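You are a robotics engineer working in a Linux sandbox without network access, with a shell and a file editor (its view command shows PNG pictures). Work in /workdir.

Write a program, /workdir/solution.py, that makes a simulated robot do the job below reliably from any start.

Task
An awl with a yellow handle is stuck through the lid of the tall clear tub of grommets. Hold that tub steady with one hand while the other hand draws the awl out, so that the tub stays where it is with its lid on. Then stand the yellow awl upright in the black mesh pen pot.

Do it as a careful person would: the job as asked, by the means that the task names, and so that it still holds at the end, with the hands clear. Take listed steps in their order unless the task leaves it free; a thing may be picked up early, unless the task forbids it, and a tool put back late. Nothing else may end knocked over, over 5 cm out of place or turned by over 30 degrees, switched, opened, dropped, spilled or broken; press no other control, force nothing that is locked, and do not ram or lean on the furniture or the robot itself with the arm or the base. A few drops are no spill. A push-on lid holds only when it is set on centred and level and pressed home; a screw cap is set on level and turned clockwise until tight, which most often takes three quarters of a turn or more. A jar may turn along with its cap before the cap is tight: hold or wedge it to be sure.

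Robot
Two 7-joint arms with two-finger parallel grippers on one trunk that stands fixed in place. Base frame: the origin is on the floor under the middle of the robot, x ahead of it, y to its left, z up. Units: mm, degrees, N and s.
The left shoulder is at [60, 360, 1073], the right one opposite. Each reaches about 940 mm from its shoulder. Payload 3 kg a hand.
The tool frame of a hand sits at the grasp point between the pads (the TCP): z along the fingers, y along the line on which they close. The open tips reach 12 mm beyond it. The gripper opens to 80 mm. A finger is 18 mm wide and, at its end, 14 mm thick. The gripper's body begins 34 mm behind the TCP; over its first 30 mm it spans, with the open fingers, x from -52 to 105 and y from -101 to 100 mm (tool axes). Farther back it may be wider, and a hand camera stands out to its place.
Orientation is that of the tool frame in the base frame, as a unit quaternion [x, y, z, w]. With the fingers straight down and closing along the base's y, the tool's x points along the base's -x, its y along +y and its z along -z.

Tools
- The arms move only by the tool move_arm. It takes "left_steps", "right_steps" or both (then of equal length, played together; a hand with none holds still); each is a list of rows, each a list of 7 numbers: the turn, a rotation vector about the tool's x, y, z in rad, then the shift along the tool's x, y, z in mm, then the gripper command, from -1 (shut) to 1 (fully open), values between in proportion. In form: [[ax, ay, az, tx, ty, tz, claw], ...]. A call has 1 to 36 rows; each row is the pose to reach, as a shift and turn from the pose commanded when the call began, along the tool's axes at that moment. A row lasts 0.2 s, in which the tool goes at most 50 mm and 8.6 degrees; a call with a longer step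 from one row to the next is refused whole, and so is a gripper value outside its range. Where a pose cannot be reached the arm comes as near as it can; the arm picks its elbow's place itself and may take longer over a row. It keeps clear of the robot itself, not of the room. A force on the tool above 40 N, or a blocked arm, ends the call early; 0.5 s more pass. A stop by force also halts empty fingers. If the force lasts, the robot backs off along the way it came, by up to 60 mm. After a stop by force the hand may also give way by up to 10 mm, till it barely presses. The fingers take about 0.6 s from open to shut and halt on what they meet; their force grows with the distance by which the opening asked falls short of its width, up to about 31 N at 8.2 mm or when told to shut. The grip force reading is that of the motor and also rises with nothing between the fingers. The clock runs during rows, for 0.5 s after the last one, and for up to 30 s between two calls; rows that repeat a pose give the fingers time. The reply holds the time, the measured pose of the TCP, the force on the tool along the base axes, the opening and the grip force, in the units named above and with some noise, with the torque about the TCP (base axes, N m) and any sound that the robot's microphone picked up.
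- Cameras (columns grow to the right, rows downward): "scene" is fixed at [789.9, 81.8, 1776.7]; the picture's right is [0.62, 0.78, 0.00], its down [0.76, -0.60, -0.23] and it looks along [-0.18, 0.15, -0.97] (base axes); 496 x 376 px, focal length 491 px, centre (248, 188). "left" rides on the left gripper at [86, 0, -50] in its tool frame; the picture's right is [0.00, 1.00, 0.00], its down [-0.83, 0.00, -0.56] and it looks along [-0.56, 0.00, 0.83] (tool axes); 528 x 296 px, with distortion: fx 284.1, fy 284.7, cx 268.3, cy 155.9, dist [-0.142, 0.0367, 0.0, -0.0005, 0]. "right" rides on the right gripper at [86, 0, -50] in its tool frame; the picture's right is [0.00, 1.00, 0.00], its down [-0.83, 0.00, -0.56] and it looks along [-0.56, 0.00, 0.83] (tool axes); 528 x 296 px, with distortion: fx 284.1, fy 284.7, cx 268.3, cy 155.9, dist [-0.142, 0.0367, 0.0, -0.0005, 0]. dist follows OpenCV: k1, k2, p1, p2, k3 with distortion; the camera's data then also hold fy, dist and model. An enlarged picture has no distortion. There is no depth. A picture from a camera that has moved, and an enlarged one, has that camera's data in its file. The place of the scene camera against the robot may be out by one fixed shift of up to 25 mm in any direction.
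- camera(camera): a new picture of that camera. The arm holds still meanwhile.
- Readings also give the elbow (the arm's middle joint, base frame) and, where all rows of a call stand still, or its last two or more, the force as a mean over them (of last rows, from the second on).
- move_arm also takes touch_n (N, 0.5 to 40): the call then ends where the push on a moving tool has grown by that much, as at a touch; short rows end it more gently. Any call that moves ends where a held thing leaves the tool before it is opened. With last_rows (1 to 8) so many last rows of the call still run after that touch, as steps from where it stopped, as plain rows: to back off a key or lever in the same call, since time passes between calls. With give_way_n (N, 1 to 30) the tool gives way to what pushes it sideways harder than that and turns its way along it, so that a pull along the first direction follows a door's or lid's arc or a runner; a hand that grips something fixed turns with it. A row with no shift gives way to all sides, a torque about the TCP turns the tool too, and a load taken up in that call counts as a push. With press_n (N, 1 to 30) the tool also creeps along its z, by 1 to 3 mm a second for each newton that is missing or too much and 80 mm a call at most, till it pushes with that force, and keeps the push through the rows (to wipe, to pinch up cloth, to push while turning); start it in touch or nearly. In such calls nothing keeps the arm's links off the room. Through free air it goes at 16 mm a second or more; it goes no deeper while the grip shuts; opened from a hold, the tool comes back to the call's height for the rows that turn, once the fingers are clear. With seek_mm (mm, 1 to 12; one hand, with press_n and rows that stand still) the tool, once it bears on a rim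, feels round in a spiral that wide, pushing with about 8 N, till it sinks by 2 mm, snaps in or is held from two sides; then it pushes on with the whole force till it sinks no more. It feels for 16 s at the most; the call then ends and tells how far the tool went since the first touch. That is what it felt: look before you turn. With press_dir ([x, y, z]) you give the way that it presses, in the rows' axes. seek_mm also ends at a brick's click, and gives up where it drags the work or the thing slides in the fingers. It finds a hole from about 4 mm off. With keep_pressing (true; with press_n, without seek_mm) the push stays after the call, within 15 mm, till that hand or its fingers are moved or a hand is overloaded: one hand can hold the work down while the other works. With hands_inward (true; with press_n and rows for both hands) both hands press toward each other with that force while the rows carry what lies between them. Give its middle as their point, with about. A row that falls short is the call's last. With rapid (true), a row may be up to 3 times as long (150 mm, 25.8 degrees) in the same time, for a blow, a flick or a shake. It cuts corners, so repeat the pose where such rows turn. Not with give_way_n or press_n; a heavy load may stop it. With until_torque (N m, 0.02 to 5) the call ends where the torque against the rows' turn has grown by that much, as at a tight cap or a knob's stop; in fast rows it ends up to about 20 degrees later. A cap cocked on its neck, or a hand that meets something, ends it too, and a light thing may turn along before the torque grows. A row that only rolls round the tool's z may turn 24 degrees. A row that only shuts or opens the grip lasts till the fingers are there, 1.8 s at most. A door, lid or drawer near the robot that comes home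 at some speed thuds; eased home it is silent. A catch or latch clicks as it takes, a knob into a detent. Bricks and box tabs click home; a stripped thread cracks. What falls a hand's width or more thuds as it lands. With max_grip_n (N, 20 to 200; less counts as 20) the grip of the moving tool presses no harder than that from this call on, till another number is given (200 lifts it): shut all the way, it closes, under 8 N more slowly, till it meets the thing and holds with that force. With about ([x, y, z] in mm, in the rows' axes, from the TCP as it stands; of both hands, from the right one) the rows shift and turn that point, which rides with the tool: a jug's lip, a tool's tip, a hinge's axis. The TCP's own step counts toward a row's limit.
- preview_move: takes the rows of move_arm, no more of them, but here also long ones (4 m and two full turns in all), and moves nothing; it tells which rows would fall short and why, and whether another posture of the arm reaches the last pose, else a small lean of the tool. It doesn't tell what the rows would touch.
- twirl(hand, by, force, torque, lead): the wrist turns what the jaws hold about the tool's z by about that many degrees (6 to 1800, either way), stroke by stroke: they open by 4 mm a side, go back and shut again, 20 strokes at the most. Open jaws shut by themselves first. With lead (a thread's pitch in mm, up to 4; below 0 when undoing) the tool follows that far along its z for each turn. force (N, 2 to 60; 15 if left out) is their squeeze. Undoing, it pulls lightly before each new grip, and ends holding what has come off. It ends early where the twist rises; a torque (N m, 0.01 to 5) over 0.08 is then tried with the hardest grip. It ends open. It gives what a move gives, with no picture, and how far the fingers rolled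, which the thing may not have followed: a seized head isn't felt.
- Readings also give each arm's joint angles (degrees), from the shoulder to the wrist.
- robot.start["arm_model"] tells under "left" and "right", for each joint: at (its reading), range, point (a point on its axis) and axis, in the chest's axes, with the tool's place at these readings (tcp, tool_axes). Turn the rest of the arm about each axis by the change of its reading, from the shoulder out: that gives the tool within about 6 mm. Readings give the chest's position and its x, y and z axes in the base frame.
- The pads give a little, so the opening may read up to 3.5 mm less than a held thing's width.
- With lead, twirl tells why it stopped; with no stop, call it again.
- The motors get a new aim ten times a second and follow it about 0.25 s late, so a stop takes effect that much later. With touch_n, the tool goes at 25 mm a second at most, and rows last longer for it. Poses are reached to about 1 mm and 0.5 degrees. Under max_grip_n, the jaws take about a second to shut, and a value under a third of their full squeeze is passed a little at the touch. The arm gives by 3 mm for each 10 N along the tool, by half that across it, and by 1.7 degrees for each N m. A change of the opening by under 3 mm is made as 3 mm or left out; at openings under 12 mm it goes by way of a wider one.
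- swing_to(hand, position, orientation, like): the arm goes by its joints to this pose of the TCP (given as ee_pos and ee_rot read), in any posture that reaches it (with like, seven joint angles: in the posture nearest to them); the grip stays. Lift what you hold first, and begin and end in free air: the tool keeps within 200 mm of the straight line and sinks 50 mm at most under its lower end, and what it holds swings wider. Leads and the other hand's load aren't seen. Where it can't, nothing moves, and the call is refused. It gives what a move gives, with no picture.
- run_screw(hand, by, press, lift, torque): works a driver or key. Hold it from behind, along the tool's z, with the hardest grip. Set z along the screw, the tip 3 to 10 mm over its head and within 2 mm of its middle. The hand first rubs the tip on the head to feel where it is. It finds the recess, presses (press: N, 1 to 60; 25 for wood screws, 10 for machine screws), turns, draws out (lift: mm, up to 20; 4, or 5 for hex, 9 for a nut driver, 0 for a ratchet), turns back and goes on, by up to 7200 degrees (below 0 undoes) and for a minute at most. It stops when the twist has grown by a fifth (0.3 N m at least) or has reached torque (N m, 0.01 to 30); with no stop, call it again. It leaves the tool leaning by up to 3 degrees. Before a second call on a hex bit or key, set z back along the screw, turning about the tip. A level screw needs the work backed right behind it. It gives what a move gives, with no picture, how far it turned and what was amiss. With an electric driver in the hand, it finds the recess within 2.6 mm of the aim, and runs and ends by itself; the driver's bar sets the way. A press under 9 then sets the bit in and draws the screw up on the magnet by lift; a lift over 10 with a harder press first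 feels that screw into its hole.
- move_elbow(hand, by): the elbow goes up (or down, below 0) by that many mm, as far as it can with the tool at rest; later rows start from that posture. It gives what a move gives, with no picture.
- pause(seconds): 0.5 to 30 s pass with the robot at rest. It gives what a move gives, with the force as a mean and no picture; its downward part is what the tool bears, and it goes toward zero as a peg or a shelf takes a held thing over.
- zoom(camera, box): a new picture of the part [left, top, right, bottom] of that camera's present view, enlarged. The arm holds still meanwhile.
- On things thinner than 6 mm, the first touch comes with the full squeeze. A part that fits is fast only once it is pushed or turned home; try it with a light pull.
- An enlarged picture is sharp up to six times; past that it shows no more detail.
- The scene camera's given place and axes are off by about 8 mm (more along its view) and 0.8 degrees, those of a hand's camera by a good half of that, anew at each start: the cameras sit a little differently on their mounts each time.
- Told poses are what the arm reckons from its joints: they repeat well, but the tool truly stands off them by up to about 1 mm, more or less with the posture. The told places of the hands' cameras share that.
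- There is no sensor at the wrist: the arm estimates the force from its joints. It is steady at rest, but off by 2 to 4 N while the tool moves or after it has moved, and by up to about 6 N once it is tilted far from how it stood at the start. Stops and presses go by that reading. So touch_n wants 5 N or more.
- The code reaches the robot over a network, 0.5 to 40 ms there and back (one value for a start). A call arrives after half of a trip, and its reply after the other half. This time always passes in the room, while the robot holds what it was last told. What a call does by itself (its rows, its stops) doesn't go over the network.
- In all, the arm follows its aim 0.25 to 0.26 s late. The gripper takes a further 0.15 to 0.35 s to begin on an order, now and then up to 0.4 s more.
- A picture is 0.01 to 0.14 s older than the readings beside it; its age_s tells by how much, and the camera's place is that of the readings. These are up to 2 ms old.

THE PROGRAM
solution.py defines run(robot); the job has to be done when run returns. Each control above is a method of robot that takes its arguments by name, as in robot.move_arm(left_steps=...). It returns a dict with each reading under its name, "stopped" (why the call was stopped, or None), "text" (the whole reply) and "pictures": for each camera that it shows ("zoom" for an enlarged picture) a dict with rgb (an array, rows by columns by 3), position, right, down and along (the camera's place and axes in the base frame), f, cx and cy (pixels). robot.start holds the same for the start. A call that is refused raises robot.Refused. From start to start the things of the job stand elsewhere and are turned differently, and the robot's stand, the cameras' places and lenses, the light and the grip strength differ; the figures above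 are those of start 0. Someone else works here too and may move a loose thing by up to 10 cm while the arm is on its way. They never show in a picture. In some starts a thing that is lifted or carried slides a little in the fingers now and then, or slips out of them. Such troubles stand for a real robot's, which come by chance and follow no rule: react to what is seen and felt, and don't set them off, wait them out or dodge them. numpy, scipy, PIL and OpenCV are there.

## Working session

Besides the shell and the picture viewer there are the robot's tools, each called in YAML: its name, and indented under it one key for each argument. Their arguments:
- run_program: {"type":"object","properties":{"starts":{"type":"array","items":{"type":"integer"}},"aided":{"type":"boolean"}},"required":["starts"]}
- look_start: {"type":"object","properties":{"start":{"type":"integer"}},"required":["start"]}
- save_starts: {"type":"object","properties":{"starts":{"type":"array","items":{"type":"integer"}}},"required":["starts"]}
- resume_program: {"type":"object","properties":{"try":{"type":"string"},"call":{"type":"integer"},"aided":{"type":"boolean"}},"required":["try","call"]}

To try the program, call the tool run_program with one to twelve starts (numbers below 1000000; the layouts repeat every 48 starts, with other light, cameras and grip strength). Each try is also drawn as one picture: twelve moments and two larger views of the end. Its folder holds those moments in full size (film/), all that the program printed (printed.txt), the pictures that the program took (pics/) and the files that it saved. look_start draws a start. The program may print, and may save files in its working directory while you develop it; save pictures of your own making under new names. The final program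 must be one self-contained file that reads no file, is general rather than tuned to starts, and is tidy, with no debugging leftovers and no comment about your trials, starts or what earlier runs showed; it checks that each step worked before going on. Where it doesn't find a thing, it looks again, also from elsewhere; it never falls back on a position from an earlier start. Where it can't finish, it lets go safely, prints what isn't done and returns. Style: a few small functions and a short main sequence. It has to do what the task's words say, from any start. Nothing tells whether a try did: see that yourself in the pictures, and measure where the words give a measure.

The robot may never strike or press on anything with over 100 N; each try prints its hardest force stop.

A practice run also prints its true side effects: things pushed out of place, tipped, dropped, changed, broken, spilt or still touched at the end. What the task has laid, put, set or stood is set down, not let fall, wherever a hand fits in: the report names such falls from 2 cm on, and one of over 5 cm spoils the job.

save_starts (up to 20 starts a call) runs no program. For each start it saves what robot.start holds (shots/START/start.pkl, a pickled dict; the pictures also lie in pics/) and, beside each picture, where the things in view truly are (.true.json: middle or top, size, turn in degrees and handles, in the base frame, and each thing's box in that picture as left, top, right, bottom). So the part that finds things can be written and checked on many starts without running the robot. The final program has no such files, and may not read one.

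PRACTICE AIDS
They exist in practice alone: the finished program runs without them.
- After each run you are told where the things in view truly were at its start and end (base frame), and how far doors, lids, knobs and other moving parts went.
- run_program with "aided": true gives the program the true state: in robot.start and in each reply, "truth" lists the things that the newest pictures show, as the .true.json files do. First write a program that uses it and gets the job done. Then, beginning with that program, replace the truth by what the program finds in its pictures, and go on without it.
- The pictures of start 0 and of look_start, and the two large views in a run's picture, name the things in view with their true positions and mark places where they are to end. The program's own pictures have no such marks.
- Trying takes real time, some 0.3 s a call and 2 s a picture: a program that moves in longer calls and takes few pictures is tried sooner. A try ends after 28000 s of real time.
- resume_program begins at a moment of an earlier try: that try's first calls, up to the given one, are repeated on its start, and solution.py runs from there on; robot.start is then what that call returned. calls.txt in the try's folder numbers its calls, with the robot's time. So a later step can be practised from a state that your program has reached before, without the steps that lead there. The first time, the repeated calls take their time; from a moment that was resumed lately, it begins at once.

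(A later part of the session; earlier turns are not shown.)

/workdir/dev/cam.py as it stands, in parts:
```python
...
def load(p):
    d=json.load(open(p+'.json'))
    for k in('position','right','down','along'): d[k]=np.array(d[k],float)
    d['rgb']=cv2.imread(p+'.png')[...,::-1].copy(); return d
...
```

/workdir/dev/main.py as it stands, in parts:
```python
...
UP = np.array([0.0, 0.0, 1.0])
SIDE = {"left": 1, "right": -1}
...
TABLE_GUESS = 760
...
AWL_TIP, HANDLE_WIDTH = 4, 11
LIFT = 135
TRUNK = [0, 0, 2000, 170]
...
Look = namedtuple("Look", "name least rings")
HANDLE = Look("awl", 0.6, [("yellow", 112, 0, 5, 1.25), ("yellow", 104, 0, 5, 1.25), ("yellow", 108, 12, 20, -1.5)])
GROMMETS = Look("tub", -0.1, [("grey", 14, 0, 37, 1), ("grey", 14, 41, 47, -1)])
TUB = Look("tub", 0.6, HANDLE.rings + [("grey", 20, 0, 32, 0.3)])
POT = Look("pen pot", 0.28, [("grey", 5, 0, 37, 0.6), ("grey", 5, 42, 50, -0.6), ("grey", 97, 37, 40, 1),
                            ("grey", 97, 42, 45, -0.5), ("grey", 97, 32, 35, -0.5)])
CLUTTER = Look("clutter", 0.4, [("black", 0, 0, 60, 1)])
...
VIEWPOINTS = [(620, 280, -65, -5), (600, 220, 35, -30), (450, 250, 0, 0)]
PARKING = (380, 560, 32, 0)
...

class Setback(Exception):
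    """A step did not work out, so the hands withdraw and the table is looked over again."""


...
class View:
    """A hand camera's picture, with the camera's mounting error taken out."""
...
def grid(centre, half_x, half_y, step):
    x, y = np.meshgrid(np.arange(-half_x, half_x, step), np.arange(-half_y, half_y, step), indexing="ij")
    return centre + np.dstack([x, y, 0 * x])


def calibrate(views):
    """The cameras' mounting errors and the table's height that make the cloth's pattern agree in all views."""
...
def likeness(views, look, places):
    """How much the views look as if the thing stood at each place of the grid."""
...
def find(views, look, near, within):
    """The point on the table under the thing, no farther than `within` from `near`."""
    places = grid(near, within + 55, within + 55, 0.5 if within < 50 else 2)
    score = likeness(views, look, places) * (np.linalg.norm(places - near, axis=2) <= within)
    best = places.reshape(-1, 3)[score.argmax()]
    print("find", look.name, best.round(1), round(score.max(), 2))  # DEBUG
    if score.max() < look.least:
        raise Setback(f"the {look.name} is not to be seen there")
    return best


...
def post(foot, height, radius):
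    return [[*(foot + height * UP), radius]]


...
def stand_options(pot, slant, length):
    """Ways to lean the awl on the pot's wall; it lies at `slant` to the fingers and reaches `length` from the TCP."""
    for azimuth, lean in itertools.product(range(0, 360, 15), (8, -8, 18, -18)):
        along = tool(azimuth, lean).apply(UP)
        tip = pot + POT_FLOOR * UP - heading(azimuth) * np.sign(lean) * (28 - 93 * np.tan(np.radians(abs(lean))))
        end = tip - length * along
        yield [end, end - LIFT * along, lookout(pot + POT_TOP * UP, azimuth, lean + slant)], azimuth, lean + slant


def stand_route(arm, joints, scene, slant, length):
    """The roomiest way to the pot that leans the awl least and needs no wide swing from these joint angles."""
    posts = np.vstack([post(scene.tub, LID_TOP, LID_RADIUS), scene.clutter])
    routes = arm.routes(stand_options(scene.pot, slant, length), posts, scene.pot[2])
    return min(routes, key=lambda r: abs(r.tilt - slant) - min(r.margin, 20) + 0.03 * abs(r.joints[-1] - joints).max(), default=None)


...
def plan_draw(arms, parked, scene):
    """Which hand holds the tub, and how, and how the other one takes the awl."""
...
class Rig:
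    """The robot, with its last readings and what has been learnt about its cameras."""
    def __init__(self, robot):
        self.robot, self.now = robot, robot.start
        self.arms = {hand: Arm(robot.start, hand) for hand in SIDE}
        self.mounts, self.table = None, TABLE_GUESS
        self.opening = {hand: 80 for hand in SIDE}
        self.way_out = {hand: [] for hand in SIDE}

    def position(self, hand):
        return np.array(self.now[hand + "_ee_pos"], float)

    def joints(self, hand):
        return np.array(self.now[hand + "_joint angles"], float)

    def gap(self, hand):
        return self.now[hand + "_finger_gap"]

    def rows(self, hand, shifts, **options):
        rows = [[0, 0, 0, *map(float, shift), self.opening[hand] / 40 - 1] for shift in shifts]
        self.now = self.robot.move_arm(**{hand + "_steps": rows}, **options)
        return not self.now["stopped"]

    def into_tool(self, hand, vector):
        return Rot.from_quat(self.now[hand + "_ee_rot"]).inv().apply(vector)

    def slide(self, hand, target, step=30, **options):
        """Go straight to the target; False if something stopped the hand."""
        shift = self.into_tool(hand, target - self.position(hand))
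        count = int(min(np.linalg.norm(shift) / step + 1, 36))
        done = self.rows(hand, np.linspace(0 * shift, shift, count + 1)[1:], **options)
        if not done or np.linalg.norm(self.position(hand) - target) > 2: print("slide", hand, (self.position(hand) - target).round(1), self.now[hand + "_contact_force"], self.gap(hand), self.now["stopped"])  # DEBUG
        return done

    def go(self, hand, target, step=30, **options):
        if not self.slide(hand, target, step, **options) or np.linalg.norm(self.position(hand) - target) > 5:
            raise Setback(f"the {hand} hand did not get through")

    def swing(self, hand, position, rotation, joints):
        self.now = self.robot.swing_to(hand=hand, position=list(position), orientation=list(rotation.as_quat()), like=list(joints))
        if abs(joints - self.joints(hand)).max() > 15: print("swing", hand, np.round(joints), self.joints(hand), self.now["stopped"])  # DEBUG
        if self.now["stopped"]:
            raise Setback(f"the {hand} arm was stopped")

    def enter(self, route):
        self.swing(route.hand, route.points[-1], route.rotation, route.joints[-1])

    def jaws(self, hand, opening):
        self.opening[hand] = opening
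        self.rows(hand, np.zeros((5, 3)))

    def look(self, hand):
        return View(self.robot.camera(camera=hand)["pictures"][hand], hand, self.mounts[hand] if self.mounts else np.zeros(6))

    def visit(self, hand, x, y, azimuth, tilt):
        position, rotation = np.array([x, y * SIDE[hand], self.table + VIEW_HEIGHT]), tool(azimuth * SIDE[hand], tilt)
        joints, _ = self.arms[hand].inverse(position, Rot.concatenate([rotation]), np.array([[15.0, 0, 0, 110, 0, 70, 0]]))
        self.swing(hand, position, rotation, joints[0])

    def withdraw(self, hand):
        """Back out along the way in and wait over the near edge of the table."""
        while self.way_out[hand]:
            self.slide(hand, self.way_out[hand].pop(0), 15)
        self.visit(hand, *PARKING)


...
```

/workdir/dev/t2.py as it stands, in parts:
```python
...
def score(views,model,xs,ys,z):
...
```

View /tmp/m.png

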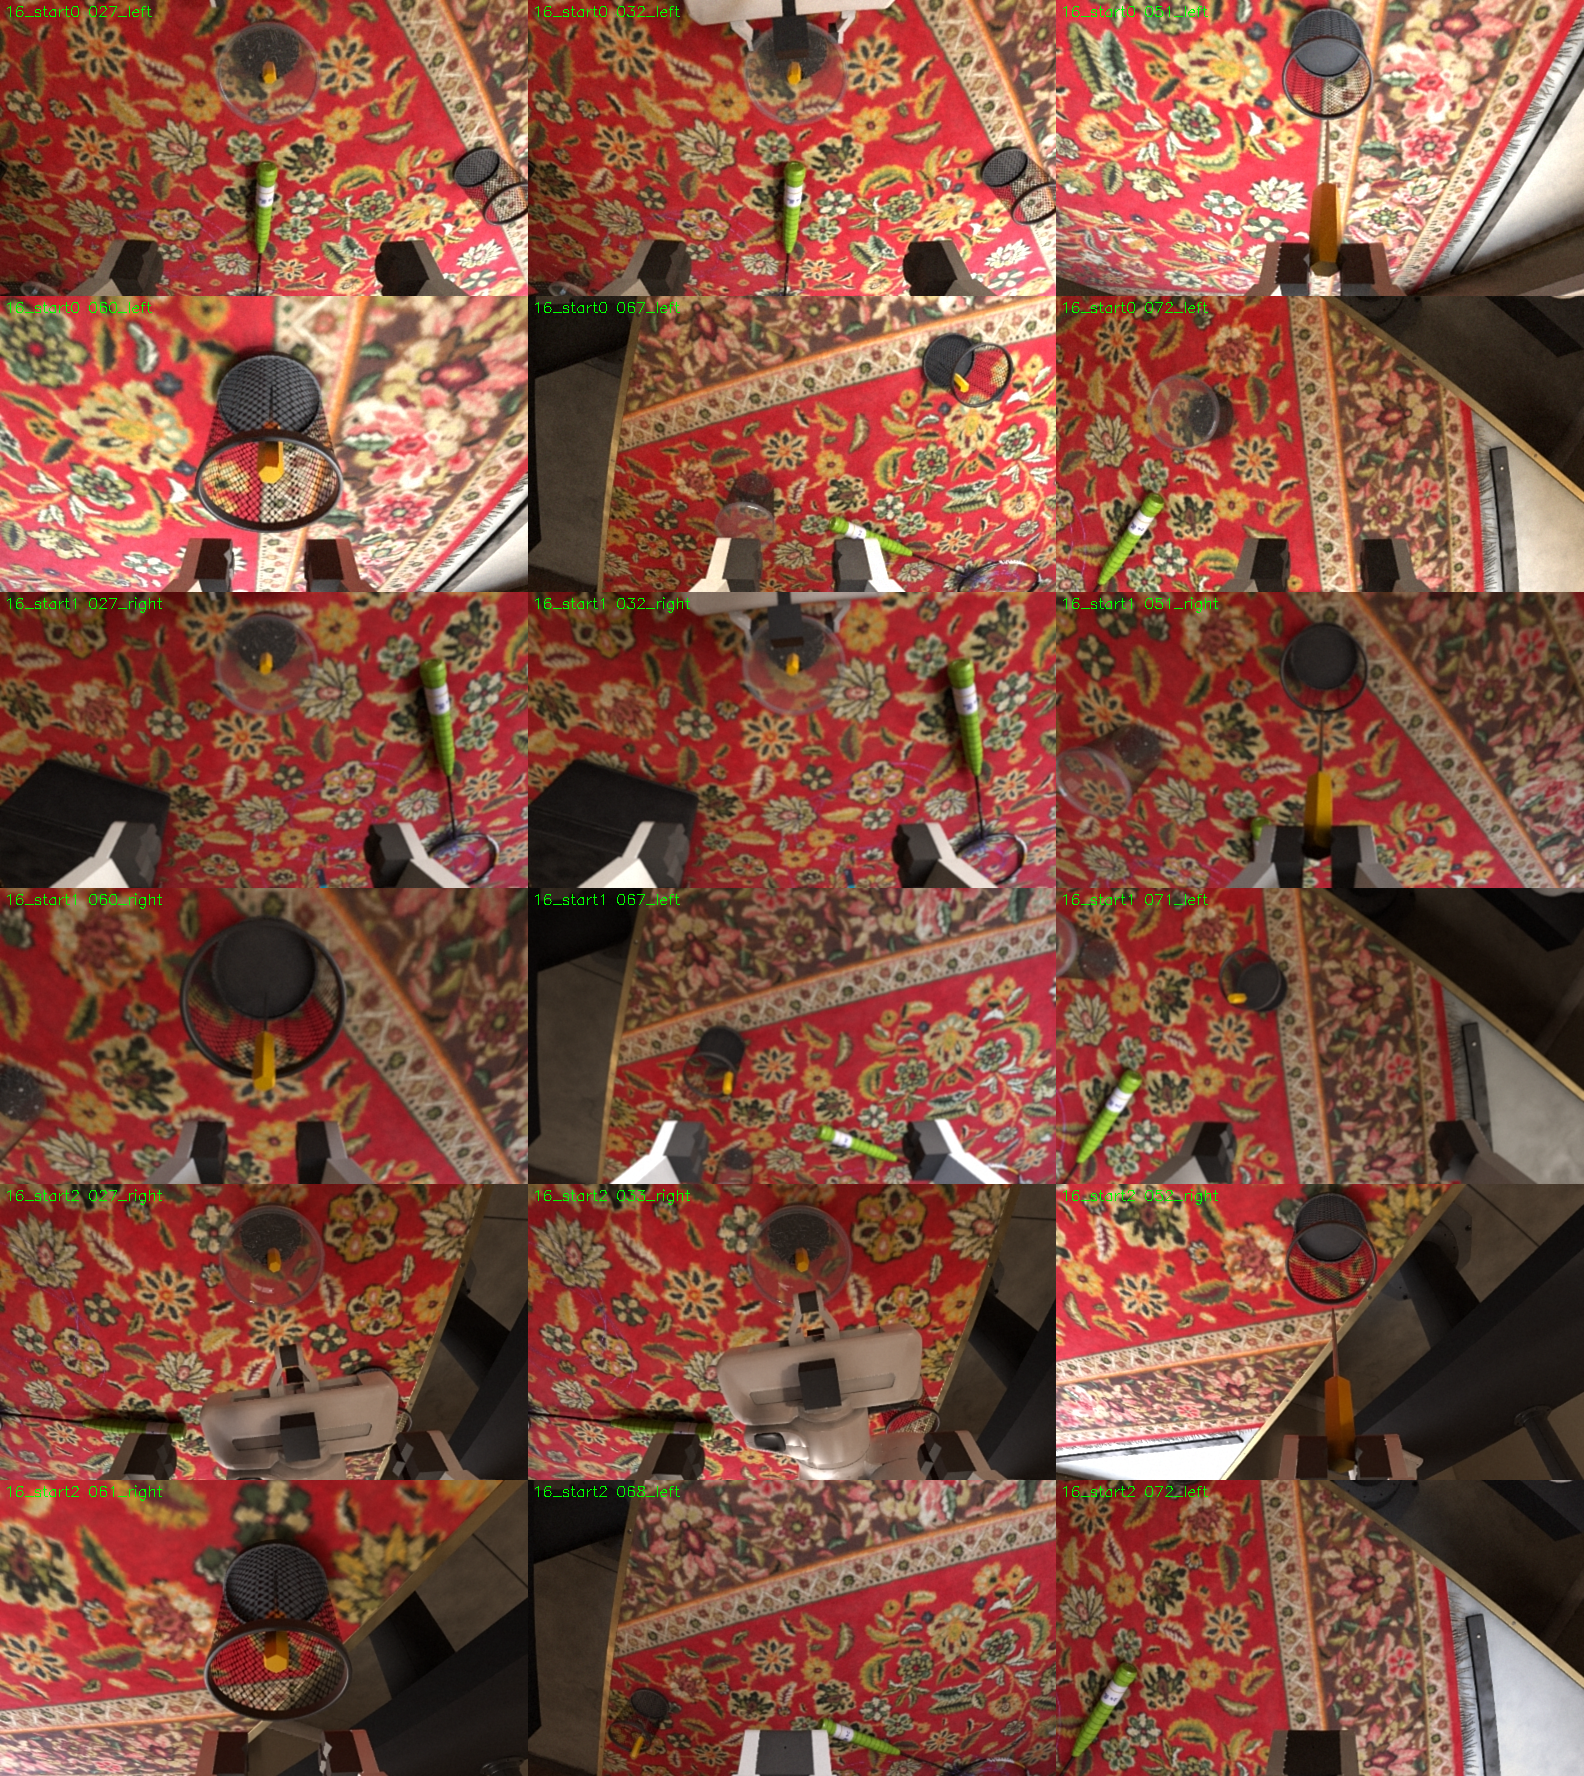

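```bash
cd /workdir; python - <<'E'
s=open('dev/main.py').read()
s=s.replace('''GROMMETS = Look("tub", -0.1, [("grey", 14, 0, 37, 1), ("grey", 14, 41, 47, -1)])\n''','')
s=s.replace("(8, -8, 18, -18)","(11, -11, 20, -20)")
s=s.replace('''    print("find", look.name, best.round(1), round(score.max(), 2))  # DEBUG\n''','''    log("find", look.name, best.round(1), round(score.max(), 2))  # DEBUG\n''')
s=s.replace(': print("slide"',': log("slide"').replace(': print("swing"',': print("swing"')
s=s.replace("class Setback",'def log(*a):  # DEBUG\n    print(*a, file=open("log.txt", "a"))  # DEBUG\n\n\nclass Setback')
a=s.index("    def withdraw(self")
s=s[:a]+'''    def back_out(self, hand):
        """Let go of the tub or of anything else but the carried awl, and go back along the way in."""
        if self.way_out[hand] and not self.carries(hand) and self.opening[hand] > 60:
            self.jaws(hand, 80)
        while self.way_out[hand]:
            self.slide(hand, self.way_out[hand].pop(0), 15)

    def park(self, hand):
        self.back_out(hand)
        if not self.carries(hand):
            self.visit(hand, *PARKING)

    def carries(self, hand):
        return self.load is not None and self.load.hand == hand and abs(self.gap(hand) - HANDLE_WIDTH) < 4


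# ---------------------------------------------------------------- the job

Scene = namedtuple("Scene", "tub pot clutter")
Load = namedtuple("Load", "hand slant length")


def survey(rig):
    views = []
    for viewpoint, hand in itertools.product(VIEWPOINTS, SIDE):
        rig.visit(hand, *viewpoint)
        views.append(rig.look(hand))
    if rig.mounts is None:
        rig.mounts, rig.table = calibrate(views)
        views = [View(view.picture, view.hand, rig.mounts[view.hand]) for view in views]
    return views


def make_out(views, table, tub=None):
    middle = np.array([600.0, 0, table])
    tub, pot = find(views, TUB, middle, 620) if tub is None else tub, find(views, POT, middle, 620)
    places = grid(middle, 400, 900, 15)
    places = places[likeness(views, CLUTTER, places) > CLUTTER.least]
    places = places[(places[:, 0] > min(tub[0], pot[0])) & (cdist(places, [tub, pot]).min(1) > 130)]
    return Scene(tub, pot, np.vstack([TRUNK] + [post(place, 170, 20) for place in places]))


def tub_shift(rig, scene, hand):
    return find([rig.look(hand)], HANDLE, scene.tub, 12) - scene.tub


def grip_wall(rig, hand, near, end):
    for share in (1, 1.07, 1.14):
        rig.jaws(hand, 80)
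        rig.go(hand, near + share * (end - near), 4)
        rig.jaws(hand, 73)
        log("grip", share, rig.gap(hand), rig.now[hand + "_gripper_force"])  # DEBUG
        if rig.gap(hand) > 74.6:
            return
    raise Setback("the fingers do not hold the tub")


def press_lid(rig, hand, end):
    rig.go(hand, end + 15 * UP, 8)
    rig.way_out[hand].insert(0, end + 25 * UP)
    if rig.slide(hand, end - 10 * UP, 1.5, touch_n=6):
        raise Setback("the fingers did not meet the lid")
    rig.rows(hand, np.zeros((8, 3)), press_n=10, press_dir=list(rig.into_tool(hand, -UP)), keep_pressing=True)


def hold_tub(rig, scene, by_wall, hold, draw):
    hand = hold.hand
    rig.jaws(hand, 80 if by_wall else 0)
    rig.enter(draw)
    rig.enter(hold)
    rig.way_out[hand] = list(hold.points[3:])
    rig.go(hand, hold.points[2])
    rig.way_out[hand] = list(hold.points[2:])
    rig.go(hand, hold.points[1] + tub_shift(rig, scene, draw.hand), 8, touch_n=10)
    end, near = hold.points[:2] + tub_shift(rig, scene, draw.hand)
    rig.way_out[hand].insert(0, near)
    grip_wall(rig, hand, near, end) if by_wall else press_lid(rig, hand, end)


def check_awl_in(rig, hand):
    if not rig.carries(hand):
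        raise Setback("the awl is not in the fingers")


def draw_awl(rig, scene, draw):
    hand = draw.hand
    end, out = draw.points[:2] + tub_shift(rig, scene, hand)
    rig.jaws(hand, 28)
    rig.way_out[hand] = [out, draw.points[2]]
    rig.go(hand, end + 20 * UP, 8, touch_n=10)
    if rig.slide(hand, end - 8 * UP, 1, touch_n=5):
        raise Setback("the fingers did not meet the lid")
    rig.slide(hand, rig.position(hand) + 1 * UP)
    rig.jaws(hand, 0)
    rig.load = Load(hand, draw.tilt, rig.position(hand)[2] - rig.table - AWL_TIP)
    log("awl", rig.position(hand), rig.load, rig.gap(hand), rig.now[hand + "_contact_force"])  # DEBUG
    check_awl_in(rig, hand)
    rig.go(hand, rig.position(hand) + LIFT * UP, 8)
    rig.back_out(hand)
    check_awl_in(rig, hand)


def stand_awl(rig, scene):
    hand, slant, length = rig.load
    route = stand_route(rig.arms[hand], rig.joints(hand), scene, slant, length)
    if route is None:
        raise Setback("the pot is out of reach")
    rig.enter(route)
    check_awl_in(rig, hand)
    end, entry = route.points[:2] + find([rig.look(hand)], POT, scene.pot, 12) - scene.pot
    rig.way_out[hand] = [entry, route.points[2]]
    rig.go(hand, entry)
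    rig.go(hand, end + 0.15 * (entry - end), 8, touch_n=8)
    rig.slide(hand, end - 0.04 * (entry - end), 1, touch_n=5)
    rig.slide(hand, rig.position(hand) + 1 * UP)
    check_awl_in(rig, hand)
    rig.jaws(hand, 26)
    rig.load = None
    rig.slide(hand, rig.position(hand) + 40 * UP, 8)
    if "truth" in rig.now: print("tilt", [t["tilt"] for t in rig.robot.camera(camera=hand)["truth"] if "awl" in t["name"]])  # DEBUG


def run(robot):
    rig, tub = Rig(robot), None
    for _ in range(3):
        order = list(SIDE)
        try:
            views = survey(rig)
            scene = make_out(views, rig.table, tub)
            if not any(map(rig.carries, SIDE)):
                if tub is not None:
                    find(views, HANDLE, scene.pot, 45)
                    print("DONE")
                    break
                for hand in SIDE: rig.park(hand)
                by_wall, hold, draw = plan_draw(rig.arms, {hand: rig.joints(hand) for hand in SIDE}, scene)
                order = [hold.hand, draw.hand]
                print("plan", hold.hand, by_wall, int(hold.margin), draw.tilt, int(draw.margin))  # DEBUG
                hold_tub(rig, scene, by_wall, hold, draw)
                draw_awl(rig, scene, draw)
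                tub = scene.tub
                rig.park(hold.hand)
            stand_awl(rig, scene)
        except (Setback, robot.Refused) as why:
            print("SETBACK", rig.now["t"], why, rig.now["stopped"])
        rig.back_out(order[1])
        for hand in order: rig.park(hand)
'''
s=s.replace("        self.mounts, self.table = None, TABLE_GUESS\n","        self.mounts, self.table, self.load = None, TABLE_GUESS, None\n")
open('dev/main.py','w').write(s)
E
cp dev/main.py solution.py
```

```text
(no output)
```

run_program:
  starts: [3,4,5,6,7,8,9,10,11,12,13,14]
  aided: true

```text
start 3: the program ran to its end; ended at 149 s after 71 calls; force stops 0; side effects: awl yellow is still touched; picture: runs/017_start3/film.png
truly, at the start (base frame, mm): tall tub middle [497.0, -100.0, 812.0], turned -90.0 degrees; grommet awl middle [496.0, -100.0, 819.0], turned -70.0 degrees; pen pot middle [652.0, 155.0, 809.0], turned 120.0 degrees; tall tub lid middle [497.0, -100.0, 863.0], turned -90.0 degrees
truly, at the end (base frame, mm): tall tub middle [493.0, -108.0, 812.0], turned -92.0 degrees; grommet awl middle [599.0, 100.0, 989.0], turned -104.0 degrees; pen pot middle [652.0, 155.0, 809.0], turned 120.0 degrees; tall tub lid middle [493.0, -108.0, 863.0], turned -92.0 degrees
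plan left True 6 15 19
SETBACK 104.8 the pen pot is not to be seen there None
SETBACK 126.4 the pen pot is not to be seen there None
SETBACK 147.4 the pen pot is not to be seen there None

start 4: the program ran to its end; ended at 230 s after 99 calls; force stops 0; side effects: none; picture: runs/017_start4/film.png
truly, at the start (base frame, mm): tall tub middle [600.0, 31.0, 812.0], turned -90.0 degrees; grommet awl middle [599.0, 31.0, 819.0], turned -70.0 degrees; pen pot middle [577.0, 228.0, 809.0], turned 32.0 degrees; tall tub lid middle [600.0, 31.0, 863.0], turned -90.0 degrees
truly, at the end (base frame, mm): tall tub middle [602.0, 46.0, 812.0], turned -94.0 degrees; grommet awl middle [587.0, 246.0, 818.0], turned -91.0 degrees; pen pot middle [577.0, 228.0, 809.0], turned 32.0 degrees; tall tub lid middle [602.0, 46.0, 863.0], turned -94.0 degrees
plan right True 36 -15 83
SETBACK 77.4 the fingers do not hold the tub None
plan right True 37 -15 75
tilt [13]
DONE

start 5: the program ran to its end; ended at 149 s after 63 calls; force stops 0; side effects: none; picture: runs/017_start5/film.png
truly, at the start (base frame, mm): tall tub middle [600.0, -35.0, 812.0], turned -90.0 degrees; grommet awl middle [599.0, -35.0, 819.0], turned -70.0 degrees; pen pot middle [451.0, 42.0, 809.0], turned -31.0 degrees; tall tub lid middle [600.0, -35.0, 863.0], turned -90.0 degrees
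truly, at the end (base frame, mm): tall tub middle [597.0, -30.0, 812.0], turned -86.0 degrees; grommet awl middle [471.0, 53.0, 819.0], turned -77.0 degrees; pen pot middle [451.0, 42.0, 809.0], turned -31.0 degrees; tall tub lid middle [597.0, -30.0, 863.0], turned -86.0 degrees
plan right True 33 -15 64
tilt [11]
DONE

start 6: the program ran to its end; ended at 137 s after 63 calls; force stops 0; side effects: none; picture: runs/017_start6/film.png
truly, at the start (base frame, mm): tall tub middle [650.0, -263.0, 812.0], turned -90.0 degrees; grommet awl middle [649.0, -263.0, 819.0], turned -70.0 degrees; pen pot middle [486.0, -176.0, 809.0], turned -108.0 degrees; tall tub lid middle [650.0, -263.0, 863.0], turned -90.0 degrees
truly, at the end (base frame, mm): tall tub middle [648.0, -260.0, 812.0], turned -88.0 degrees; grommet awl middle [486.0, -197.0, 818.0], turned -82.0 degrees; pen pot middle [486.0, -176.0, 809.0], turned -108.0 degrees; tall tub lid middle [648.0, -260.0, 863.0], turned -88.0 degrees
truly, parts that move: tool case lid turns from 0 (shut) to 105 (open) degrees: -0 at the start, -0 to -0 on the way, -0 at the end
plan right True 54 30 61
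tilt [12]
DONE

start 7: the program ran to its end; ended at 132 s after 63 calls; force stops 0; side effects: none; picture: runs/017_start7/film.png
truly, at the start (base frame, mm): tall tub middle [667.0, -200.0, 812.0], turned -90.0 degrees; grommet awl middle [666.0, -200.0, 819.0], turned -70.0 degrees; pen pot middle [777.0, 66.0, 809.0], turned -109.0 degrees; tall tub lid middle [667.0, -200.0, 863.0], turned -90.0 degrees
truly, at the end (base frame, mm): tall tub middle [667.0, -202.0, 812.0], turned -90.0 degrees; grommet awl middle [755.0, 58.0, 819.0], turned -16.0 degrees; pen pot middle [777.0, 66.0, 809.0], turned -109.0 degrees; tall tub lid middle [667.0, -202.0, 863.0], turned -90.0 degrees
plan left True 47 0 82
tilt [9]
DONE

start 8: the program ran to its end; ended at 138 s after 63 calls; force stops 0; side effects: none; picture: runs/017_start8/film.png
truly, at the start (base frame, mm): tall tub middle [700.0, -110.0, 812.0], turned -90.0 degrees; grommet awl middle [699.0, -110.0, 819.0], turned -70.0 degrees; pen pot middle [629.0, 297.0, 809.0], turned 1.0 degrees; tall tub lid middle [700.0, -110.0, 863.0], turned -90.0 degrees
truly, at the end (base frame, mm): tall tub middle [699.0, -109.0, 812.0], turned -89.0 degrees; grommet awl middle [635.0, 277.0, 818.0], turned -41.0 degrees; pen pot middle [629.0, 297.0, 809.0], turned 1.0 degrees; tall tub lid middle [699.0, -109.0, 863.0], turned -89.0 degrees
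plan right True 76 15 77
tilt [12]
DONE

start 9: the program ran to its end; ended at 130 s after 63 calls; force stops 0; side effects: none; picture: runs/017_start9/film.png
truly, at the start (base frame, mm): tall tub middle [700.0, -324.0, 812.0], turned -90.0 degrees; grommet awl middle [699.0, -324.0, 819.0], turned -70.0 degrees; pen pot middle [646.0, -60.0, 809.0], turned -131.0 degrees; tall tub lid middle [700.0, -324.0, 863.0], turned -90.0 degrees
truly, at the end (base frame, mm): tall tub middle [700.0, -325.0, 812.0], turned -90.0 degrees; grommet awl middle [661.0, -74.0, 818.0], turned -40.0 degrees; pen pot middle [646.0, -60.0, 809.0], turned -130.0 degrees; tall tub lid middle [700.0, -325.0, 863.0], turned -90.0 degrees
truly, parts that move: tool case lid turns from 0 (shut) to 105 (open) degrees: -0 at the start, -0 to -0 on the way, -0 at the end
plan left False 28 0 73
tilt [14]
DONE

start 10: the program ran to its end; ended at 153 s after 70 calls; force stops 0; side effects: awl yellow was dropped, not set down; picture: runs/017_start10/film.png
truly, at the start (base frame, mm): tall tub middle [600.0, -264.0, 812.0], turned -90.0 degrees; grommet awl middle [599.0, -264.0, 819.0], turned -70.0 degrees; pen pot middle [673.0, -139.0, 809.0], turned 1.0 degrees; tall tub lid middle [600.0, -264.0, 863.0], turned -90.0 degrees
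truly, at the end (base frame, mm): tall tub middle [598.0, -262.0, 812.0], turned -89.0 degrees; grommet awl middle [568.0, -84.0, 765.0], turned -105.0 degrees; pen pot middle [673.0, -139.0, 809.0], turned 1.0 degrees
truly, parts that move: tool case lid turns from 0 (shut) to 105 (open) degrees: -0 at the start, -0 to -0 on the way, -0 at the end
plan right True 45 15 51
SETBACK 105.5 the pen pot is not to be seen there None
SETBACK 127.7 the left arm was stopped stopped (left hand): the held thing left the tool; the commanded pose is now the measured one
SETBACK 147.4 the awl is not to be seen there None

start 11: the program ran to its end; ended at 130 s after 61 calls; force stops 0; side effects: none; picture: runs/017_start11/film.png
truly, at the start (base frame, mm): tall tub middle [596.0, -200.0, 812.0], turned -90.0 degrees; grommet awl middle [595.0, -200.0, 819.0], turned -70.0 degrees; pen pot middle [715.0, -58.0, 809.0], turned -162.0 degrees; tall tub lid middle [596.0, -200.0, 863.0], turned -90.0 degrees
truly, at the end (base frame, mm): tall tub middle [596.0, -202.0, 812.0], turned -90.0 degrees; grommet awl middle [693.0, -63.0, 818.0], turned -57.0 degrees; pen pot middle [715.0, -58.0, 809.0], turned -162.0 degrees; tall tub lid middle [596.0, -202.0, 863.0], turned -90.0 degrees
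plan left True 24 0 51
SETBACK 107.4 the right hand did not get through stopped in row 15 (right hand): the held thing left the tool; the commanded pose is now the measured one
DONE

start 12: the program ran to its end; ended at 282 s after 126 calls; force stops 0; side effects: none; picture: runs/017_start12/film.png
truly, at the start (base frame, mm): tall tub middle [700.0, -215.0, 812.0], turned -90.0 degrees; grommet awl middle [699.0, -215.0, 819.0], turned -70.0 degrees; pen pot middle [525.0, 228.0, 809.0], turned -63.0 degrees; tall tub lid middle [700.0, -215.0, 863.0], turned -90.0 degrees
truly, at the end (base frame, mm): tall tub middle [708.0, -233.0, 812.0], turned -99.0 degrees; grommet awl middle [541.0, 214.0, 818.0], turned -50.0 degrees; pen pot middle [525.0, 228.0, 809.0], turned -63.0 degrees
truly, parts that move: tool case lid turns from 0 (shut) to 105 (open) degrees: -0 at the start, -0 to -0 on the way, -0 at the end
plan left True 67 0 69
SETBACK 65.2 the fingers do not hold the tub None
plan left True 65 0 70
SETBACK 147.4 the fingers do not hold the tub None
plan left True 60 0 72
tilt [14]

start 13: the program ran to its end; ended at 132 s after 66 calls; force stops 0; side effects: none; picture: runs/017_start13/film.png
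truly, at the start (base frame, mm): tall tub middle [700.0, 27.0, 812.0], turned -90.0 degrees; grommet awl middle [699.0, 27.0, 819.0], turned -70.0 degrees; pen pot middle [831.0, 226.0, 809.0], turned -14.0 degrees; tall tub lid middle [700.0, 27.0, 863.0], turned -90.0 degrees
truly, at the end (base frame, mm): tall tub middle [700.0, 27.0, 812.0], turned -90.0 degrees; grommet awl middle [810.0, 222.0, 818.0], turned -55.0 degrees; pen pot middle [831.0, 226.0, 809.0], turned -14.0 degrees; tall tub lid middle [700.0, 27.0, 863.0], turned -90.0 degrees
plan right True 41 0 85
tilt [13]
DONE

start 14: the program ran to its end; ended at 226 s after 102 calls; force stops 0; side effects: none; picture: runs/017_start14/film.png
truly, at the start (base frame, mm): tall tub middle [600.0, -215.0, 812.0], turned -90.0 degrees; grommet awl middle [599.0, -215.0, 819.0], turned -70.0 degrees; pen pot middle [522.0, 6.0, 809.0], turned 71.0 degrees; tall tub lid middle [600.0, -215.0, 863.0], turned -90.0 degrees
truly, at the end (base frame, mm): tall tub middle [602.0, -197.0, 812.0], turned -89.0 degrees; grommet awl middle [520.0, 6.0, 808.0], turned -56.0 degrees; pen pot middle [522.0, 6.0, 809.0], turned 71.0 degrees
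truly, parts that move: tool case lid turns from 0 (shut) to 105 (open) degrees: -0 at the start, -0 to -0 on the way, -0 at the end
plan right True 46 15 48
SETBACK 69.1 the awl is not to be seen there None
plan right True 46 -15 48
tilt [39]
SETBACK 220.3 the awl is not to be seen there None
```

```bash
cd /workdir; ls runs/017_start3; for s in 3 4 5 6 10 12 14; do echo "== $s"; sed -e 's/stopped in row.*asked.*/TOUCH/' runs/017_start$s/log.txt | cut -c1-150; done
```

```text
calls.txt
film
film.png
log.txt
pics
printed.txt
solution.py
== 3
find tub [495.  -99.  760.7] 1.43
find pen pot [655.  155.  760.7] 0.49
find awl [ 492.5 -103.   760.7] 0.96
find awl [ 492.5 -103.5  760.7] 0.95
grip 1 74.8 3.9
find awl [ 492.5 -110.5  760.7] 0.97
slide right [ 0.  -0.7  8.5] [0.3, -1.0, -0.5] 28.5 TOUCH
awl [ 492.5 -111.3  881.3] Load(hand='right', slant=15, length=np.float64(116.61924165393168)) 9.7 [-0.2, -1.1, -2.2]
find pen pot [658.  165.  760.7] 0.23
find pen pot [655.  153.  760.7] 0.49
find pen pot [655.5 163.  760.7] 0.24
find pen pot [655.  155.  760.7] 0.48
find pen pot [655.5 163.  760.7] 0.23
== 4
find tub [599.   33.  759.8] 1.43
find pen pot [579.  229.  759.8] 0.5
find awl [597.5  32.5 759.8] 0.99
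find awl [597.5  33.  759.8] 0.96
grip 1 72.0 3.3
grip 1.07 72.8 3.9
grip 1.14 74.4 6.2
find tub [601.   45.  759.8] 1.46
find pen pot [579.  229.  759.8] 0.48
find awl [601.   45.  759.8] 0.96
find awl [602.   45.5 759.8] 0.92
grip 1 75.6 13.4
find awl [605.5  46.5 759.8] 0.96
slide left [0.1 0.1 9.4] [-0.2, -0.2, 1.8] 27.8 TOUCH
awl [605.6  46.8 881.1] Load(hand='left', slant=-15, length=np.float64(117.3084741273749)) 10.8 [-0.3, 0.1, 0.7]
find pen pot [577.  229.  759.8] 0.45
slide left [0.9 0.6 3.8] [1.5, 1.9, 1.1] 9.6 TOUCH
find pen pot [579.  229.  759.8] 0.45
find awl [592.  257.  759.8] 0.85
== 5
find tub [597.  -35.  760.8] 1.37
find pen pot [451.   43.  760.8] 0.53
find awl [597.  -34.5 760.8] 1.05
find awl [596.5 -34.  760.8] 1.01
grip 1 74.7 9.8
find awl [595.  -31.5 760.8] 1.04
slide left [-0.1 -0.3  8.7] [0.6, -0.1, 2.6] 28.3 TOUCH
awl [594.8 -31.5 881.6] Load(hand='left', slant=-15, length=np.float64(116.82488375418825)) 10.8 [0.9, -0.6, 1.3]
find pen pot [450.5  42.5 760.8] 0.49
slide left [0.5 0.  4.4] [-0.1, -0.5, 1.7] 10.6 TOUCH
find pen pot [451.   43.  760.8] 0.53
find awl [479.   57.5 760.8] 1.37
== 6
find tub [ 647.  -263.   759.9] 1.53
find pen pot [ 487.  -177.   759.9] 0.5
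find awl [ 647.  -262.   759.9] 1.02
find awl [ 647.  -262.   759.9] 1.05
grip 1 76.1 11.2
find awl [ 645.  -258.5  759.9] 1.06
slide left [0.4 0.1 9.2] [-0.6, 1.3, 1.8] 28.2 TOUCH
awl [ 645.6 -258.3  881.3] Load(hand='left', slant=30, length=np.float64(117.39893180329852)) 11.0 [0.0, 0.9, -0.1]
find pen pot [ 485.5 -174.5  759.9] 0.49
slide left [ 0.  -0.7  4.4] [0.0, 1.0, 1.2] 11.0 TOUCH
find pen pot [ 487.  -177.   759.9] 0.49
find awl [ 487.  -208.   759.9] 1.13
== 10
find tub [ 599.  -261.   760.5] 1.44
find pen pot [ 673.  -137.   760.5] 0.47
find awl [ 597.5 -264.   760.5] 1.14
find awl [ 598.  -264.   760.5] 1.16
grip 1 75.0 12.6
find awl [ 596.  -262.5  760.5] 1.14
slide left [0.3 0.  8.8] [-2.4, 1.5, 1.0] 27.8 TOUCH
awl [ 596.2 -262.4  881.1] Load(hand='left', slant=15, length=np.float64(116.63615021695409)) 10.8 [-2.1, 1.5, 0.2]
find pen pot [ 606.  -204.   760.5] 0.0
find pen pot [ 673.  -137.   760.5] 0.45
find pen pot [ 673.  -137.   760.5] 0.45
find awl [ 686.5 -131.   760.5] 0.16
== 12
find tub [ 697.  -215.   760.3] 1.37
find pen pot [525.  229.  760.3] 0.41
find awl [ 696.5 -212.5  760.3] 1.05
find awl [ 696.5 -212.5  760.3] 1.08
grip 1 73.5 2.1
grip 1.07 73.8 3.3
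grip 1.14 74.1 4.6
find tub [ 699.  -221.   760.3] 1.42
find pen pot [525.  229.  760.3] 0.39
find awl [ 699.5 -218.   760.3] 1.11
find awl [ 699.5 -218.   760.3] 1.16
grip 1 74.1 3.9
grip 1.07 73.2 0.6
grip 1.14 73.8 2.8
find tub [ 705.  -229.   760.3] 1.47
find pen pot [525.  229.  760.3] 0.39
find awl [ 705.5 -227.   760.3] 1.18
find awl [ 705.5 -227.   760.3] 1.19
grip 1 73.2 2.5
grip 1.07 74.7 7.4
find awl [ 710.  -232.   760.3] 1.13
slide right [0.5 0.1 7. ] [-1.5, 0.2, 1.5] 27.9 TOUCH
awl [ 710.5 -231.6  879.3] Load(hand='right', slant=0, length=np.float64(114.97755641203923)) 10.8 [-1.4, 0.5, 0.7]
find pen pot [524.5 228.  760.3] 0.38
slide right [ 1.2 -0.2  4.6] [-1.0, 2.0, 1.6] 10.8 TOUCH
== 14
find tub [ 599.  -213.   759.4] 1.5
find pen pot [523.    9.  759.4] 0.49
find awl [ 599.5 -210.   759.4] 0.98
find awl [ 600.  -209.5  759.4] 0.96
grip 1 74.3 4.3
grip 1.07 74.3 3.7
grip 1.14 75.7 8.0
find awl [ 599.  -201.   759.4] 0.59
find tub [ 601.  -199.   759.4] 1.49
find pen pot [523.    9.  759.4] 0.48
find awl [ 601.5 -198.5  759.4] 1.01
find awl [ 601.5 -198.5  759.4] 1.13
grip 1 75.7 9.1
find awl [ 603.  -194.   759.4] 1.09
slide left [0.6 0.1 9.7] [-0.4, 0.6, -0.2] 28.3 TOUCH
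awl [ 603.6 -194.1  881. ] Load(hand='left', slant=-15, length=np.float64(117.63946312345263)) 10.8 [1.1, -0.2, 0.2]
find pen pot [523.    6.5 759.4] 0.45
slide left [1.2 0.3 3.5] [-0.6, 0.1, 1.0] 10.8 TOUCH
find pen pot [523.    9.  759.4] 0.47
find awl [536.   38.5 759.4] 0.48
```

```bash
cd /workdir; cat > dev/e8.py <<'E'

def tubat(robot,hand):
    t=[x for x in robot.camera(camera=hand)['truth'] if x['name']=='tall tub'][0]; return np.array([*t['centre'][:2],760.])
def run(robot):
    rig=Rig(robot); T={t['name']:np.array([*t['centre'][:2],760.]) for t in robot.start['truth']}
    scene=Scene(T['tall tub'],T['pen pot'],np.array([TRUNK],float))
    for hand in SIDE: rig.park(hand)
    by_wall,hold,draw=plan_draw(rig.arms,{h:rig.joints(h) for h in SIDE},scene); hand=hold.hand
    rig.enter(draw); rig.enter(hold); rig.go(hand,hold.points[2]); rig.go(hand,hold.points[1],8)
    u=(hold.points[0]-hold.points[1])/45; v=np.cross(UP,u); print(hand,u.round(2),rig.joints(hand))
    for du,dv in((0,0),(2,0),(-2,0),(0,1.5),(0,-1.5),(0,3)):
        t=tubat(robot,draw.hand); end,near=hold.points[:2]+t-scene.tub+du*u+dv*v
        rig.go(hand,near); rig.go(hand,end,4); e=rig.position(hand)-end; t1=tubat(robot,draw.hand)
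        rig.jaws(hand,76); a=(rig.gap(hand),rig.now[hand+'_gripper_force'])
        rig.jaws(hand,73); t2=tubat(robot,draw.hand)
        print((du,dv),'err %.1f %.1f %.1f'%(e@u,e@v,e[2]),'in %.1f %.1f'%((t1-t)@u,(t1-t)@v),'shut %.1f %.1f'%((t2-t)@u,(t2-t)@v),a,rig.gap(hand),rig.now[hand+'_gripper_force'])
        rig.jaws(hand,80); rig.go(hand,near)
E
cat dev/main.py dev/e8.py > solution.py
```

```text
(no output)
```

run_program:
  starts: [4,12,14,8]
  aided: true

```text
start 4: the program ran to its end; ended at 82 s after 60 calls; force stops 0; side effects: tub tall was pushed out of place; picture: runs/018_start4/film.png
truly, at the start (base frame, mm): tall tub middle [600.0, 31.0, 812.0], turned -90.0 degrees; grommet awl middle [599.0, 31.0, 819.0], turned -70.0 degrees; pen pot middle [577.0, 228.0, 809.0], turned 32.0 degrees; tall tub lid middle [600.0, 31.0, 863.0], turned -90.0 degrees
truly, at the end (base frame, mm): tall tub middle [603.0, 75.0, 812.0], turned -133.0 degrees; grommet awl middle [604.0, 74.0, 819.0], turned -110.0 degrees; pen pot middle [577.0, 228.0, 809.0], turned 32.0 degrees; tall tub lid middle [603.0, 75.0, 863.0], turned -133.0 degrees
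right [0.17 0.98 0.  ] [ 25.7  38.7  -4.6 116.9 108.8  55.9  27. ]
(0, 0) err 0.1 -0.5 -0.1 in 0.2 -1.0 shut 8.2 -0.6 (77.2, 6.3) 70.8 4.7
(2, 0) err -0.1 -0.2 1.0 in 1.2 -0.8 shut 29.7 4.2 (75.8, 0.1) 72.8 0.1
(-2, 0) err 0.6 0.2 -0.5 in 0.0 0.0 shut -0.8 -1.2 (77.2, 3.9) 75.6 12.9
(0, 1.5) err 0.4 0.3 -0.5 in 0.8 1.2 shut 0.8 1.2 (77.0, 5.0) 75.6 14.7
(0, -1.5) err -0.2 0.1 -0.2 in 1.2 -0.8 shut 3.3 -1.4 (75.0, 1.9) 74.0 5.9
(0, 3) err -0.2 0.1 0.0 in 1.8 1.3 shut 3.6 2.7 (74.8, 2.7) 74.2 6.2

start 12: the program ran to its end; ended at 82 s after 60 calls; force stops 0; side effects: none; picture: runs/018_start12/film.png
truly, at the start (base frame, mm): tall tub middle [700.0, -215.0, 812.0], turned -90.0 degrees; grommet awl middle [699.0, -215.0, 819.0], turned -70.0 degrees; pen pot middle [525.0, 228.0, 809.0], turned -63.0 degrees; tall tub lid middle [700.0, -215.0, 863.0], turned -90.0 degrees
truly, at the end (base frame, mm): tall tub middle [704.0, -218.0, 812.0], turned -87.0 degrees; grommet awl middle [705.0, -217.0, 819.0], turned -68.0 degrees; pen pot middle [525.0, 228.0, 809.0], turned -63.0 degrees; tall tub lid middle [704.0, -218.0, 863.0], turned -87.0 degrees
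left [ 0.42 -0.91  0.  ] [ 34.3  58.2   5.5  78.6 123.6  27.5  35.7]
(0, 0) err 0.1 -0.4 0.7 in 0.0 0.0 shut -0.4 -0.9 (77.1, 4.7) 75.6 13.2
(2, 0) err -0.4 1.1 -0.3 in 0.4 0.9 shut 0.4 0.9 (77.4, 5.3) 75.9 13.7
(-2, 0) err 0.3 -0.0 0.4 in 0.0 0.0 shut -0.4 -0.9 (76.8, 3.5) 75.3 10.2
(0, 1.5) err 0.2 0.2 0.2 in 1.8 1.4 shut 0.8 1.8 (77.1, 3.3) 75.3 13.1
(0, -1.5) err -0.4 0.1 0.5 in 0.9 -0.4 shut 1.4 -1.8 (76.8, 4.0) 75.6 10.5
(0, 3) err -0.6 -0.1 -0.8 in 3.1 1.9 shut 2.6 3.2 (76.5, 2.3) 74.7 9.4

start 14: the program ran to its end; ended at 81 s after 60 calls; force stops 0; side effects: none; picture: runs/018_start14/film.png
truly, at the start (base frame, mm): tall tub middle [600.0, -215.0, 812.0], turned -90.0 degrees; grommet awl middle [599.0, -215.0, 819.0], turned -70.0 degrees; pen pot middle [522.0, 6.0, 809.0], turned 71.0 degrees; tall tub lid middle [600.0, -215.0, 863.0], turned -90.0 degrees
truly, at the end (base frame, mm): tall tub middle [599.0, -203.0, 812.0], turned -90.0 degrees; grommet awl middle [598.0, -202.0, 819.0], turned -65.0 degrees; pen pot middle [522.0, 6.0, 809.0], turned 71.0 degrees; tall tub lid middle [599.0, -203.0, 863.0], turned -90.0 degrees
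truly, parts that move: tool case lid turns from 0 (shut) to 105 (open) degrees: -0 at the start, -0 to -0 on the way, -0 at the end
right [0.17 0.98 0.  ] [  1.3  36.3  -9.9 122.3  85.2  70.3  23.3]
(0, 0) err 0.9 -0.1 0.2 in 0.0 0.0 shut 4.1 -0.3 (78.0, 5.6) 74.3 6.3
(2, 0) err 0.2 0.2 0.0 in 2.0 0.3 shut 2.0 0.3 (77.5, 5.2) 76.4 11.2
(-2, 0) err 0.5 0.3 0.0 in 0.0 0.0 shut 1.0 0.2 (76.6, 1.8) 75.2 7.9
(0, 1.5) err -0.7 -0.1 0.0 in -0.2 1.0 shut -0.2 1.0 (77.3, 4.1) 75.9 10.4
(0, -1.5) err -0.1 -0.4 -0.2 in 1.2 -0.8 shut 1.3 -1.8 (76.8, 2.8) 75.9 7.9
(0, 3) err -0.1 -0.2 0.0 in 1.8 1.3 shut 4.6 2.8 (76.6, 2.0) 74.1 4.6

start 8: the program ran to its end; ended at 82 s after 60 calls; force stops 0; side effects: none; picture: runs/018_start8/film.png
truly, at the start (base frame, mm): tall tub middle [700.0, -110.0, 812.0], turned -90.0 degrees; grommet awl middle [699.0, -110.0, 819.0], turned -70.0 degrees; pen pot middle [629.0, 297.0, 809.0], turned 1.0 degrees; tall tub lid middle [700.0, -110.0, 863.0], turned -90.0 degrees
truly, at the end (base frame, mm): tall tub middle [694.0, -119.0, 812.0], turned -87.0 degrees; grommet awl middle [695.0, -120.0, 819.0], turned -63.0 degrees; pen pot middle [629.0, 297.0, 809.0], turned 1.0 degrees; tall tub lid middle [694.0, -119.0, 863.0], turned -87.0 degrees
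right [0.17 0.98 0.  ] [ -5.8  46.3  11.4 103.5  81.2  54.6  35.3]
(0, 0) err 0.7 0.6 0.0 in 0.8 1.2 shut -0.2 1.0 (77.7, 6.4) 76.3 16.5
(2, 0) err -0.4 -0.8 0.2 in 1.0 0.2 shut 1.0 0.2 (78.0, 7.4) 76.6 16.2
(-2, 0) err -0.8 -0.6 -0.3 in 0.0 0.0 shut 0.0 0.0 (76.3, 1.4) 74.5 8.1
(0, 1.5) err -0.2 -0.2 0.2 in 2.8 1.5 shut 1.8 1.3 (76.3, 2.6) 75.1 9.0
(0, -1.5) err 0.3 -0.0 -0.7 in 1.2 -0.8 shut 1.3 -1.8 (76.8, 2.8) 75.4 12.1
(0, 3) err -0.3 0.1 -0.5 in 2.8 1.5 shut 2.4 3.5 (76.3, 1.3) 74.8 9.0
```

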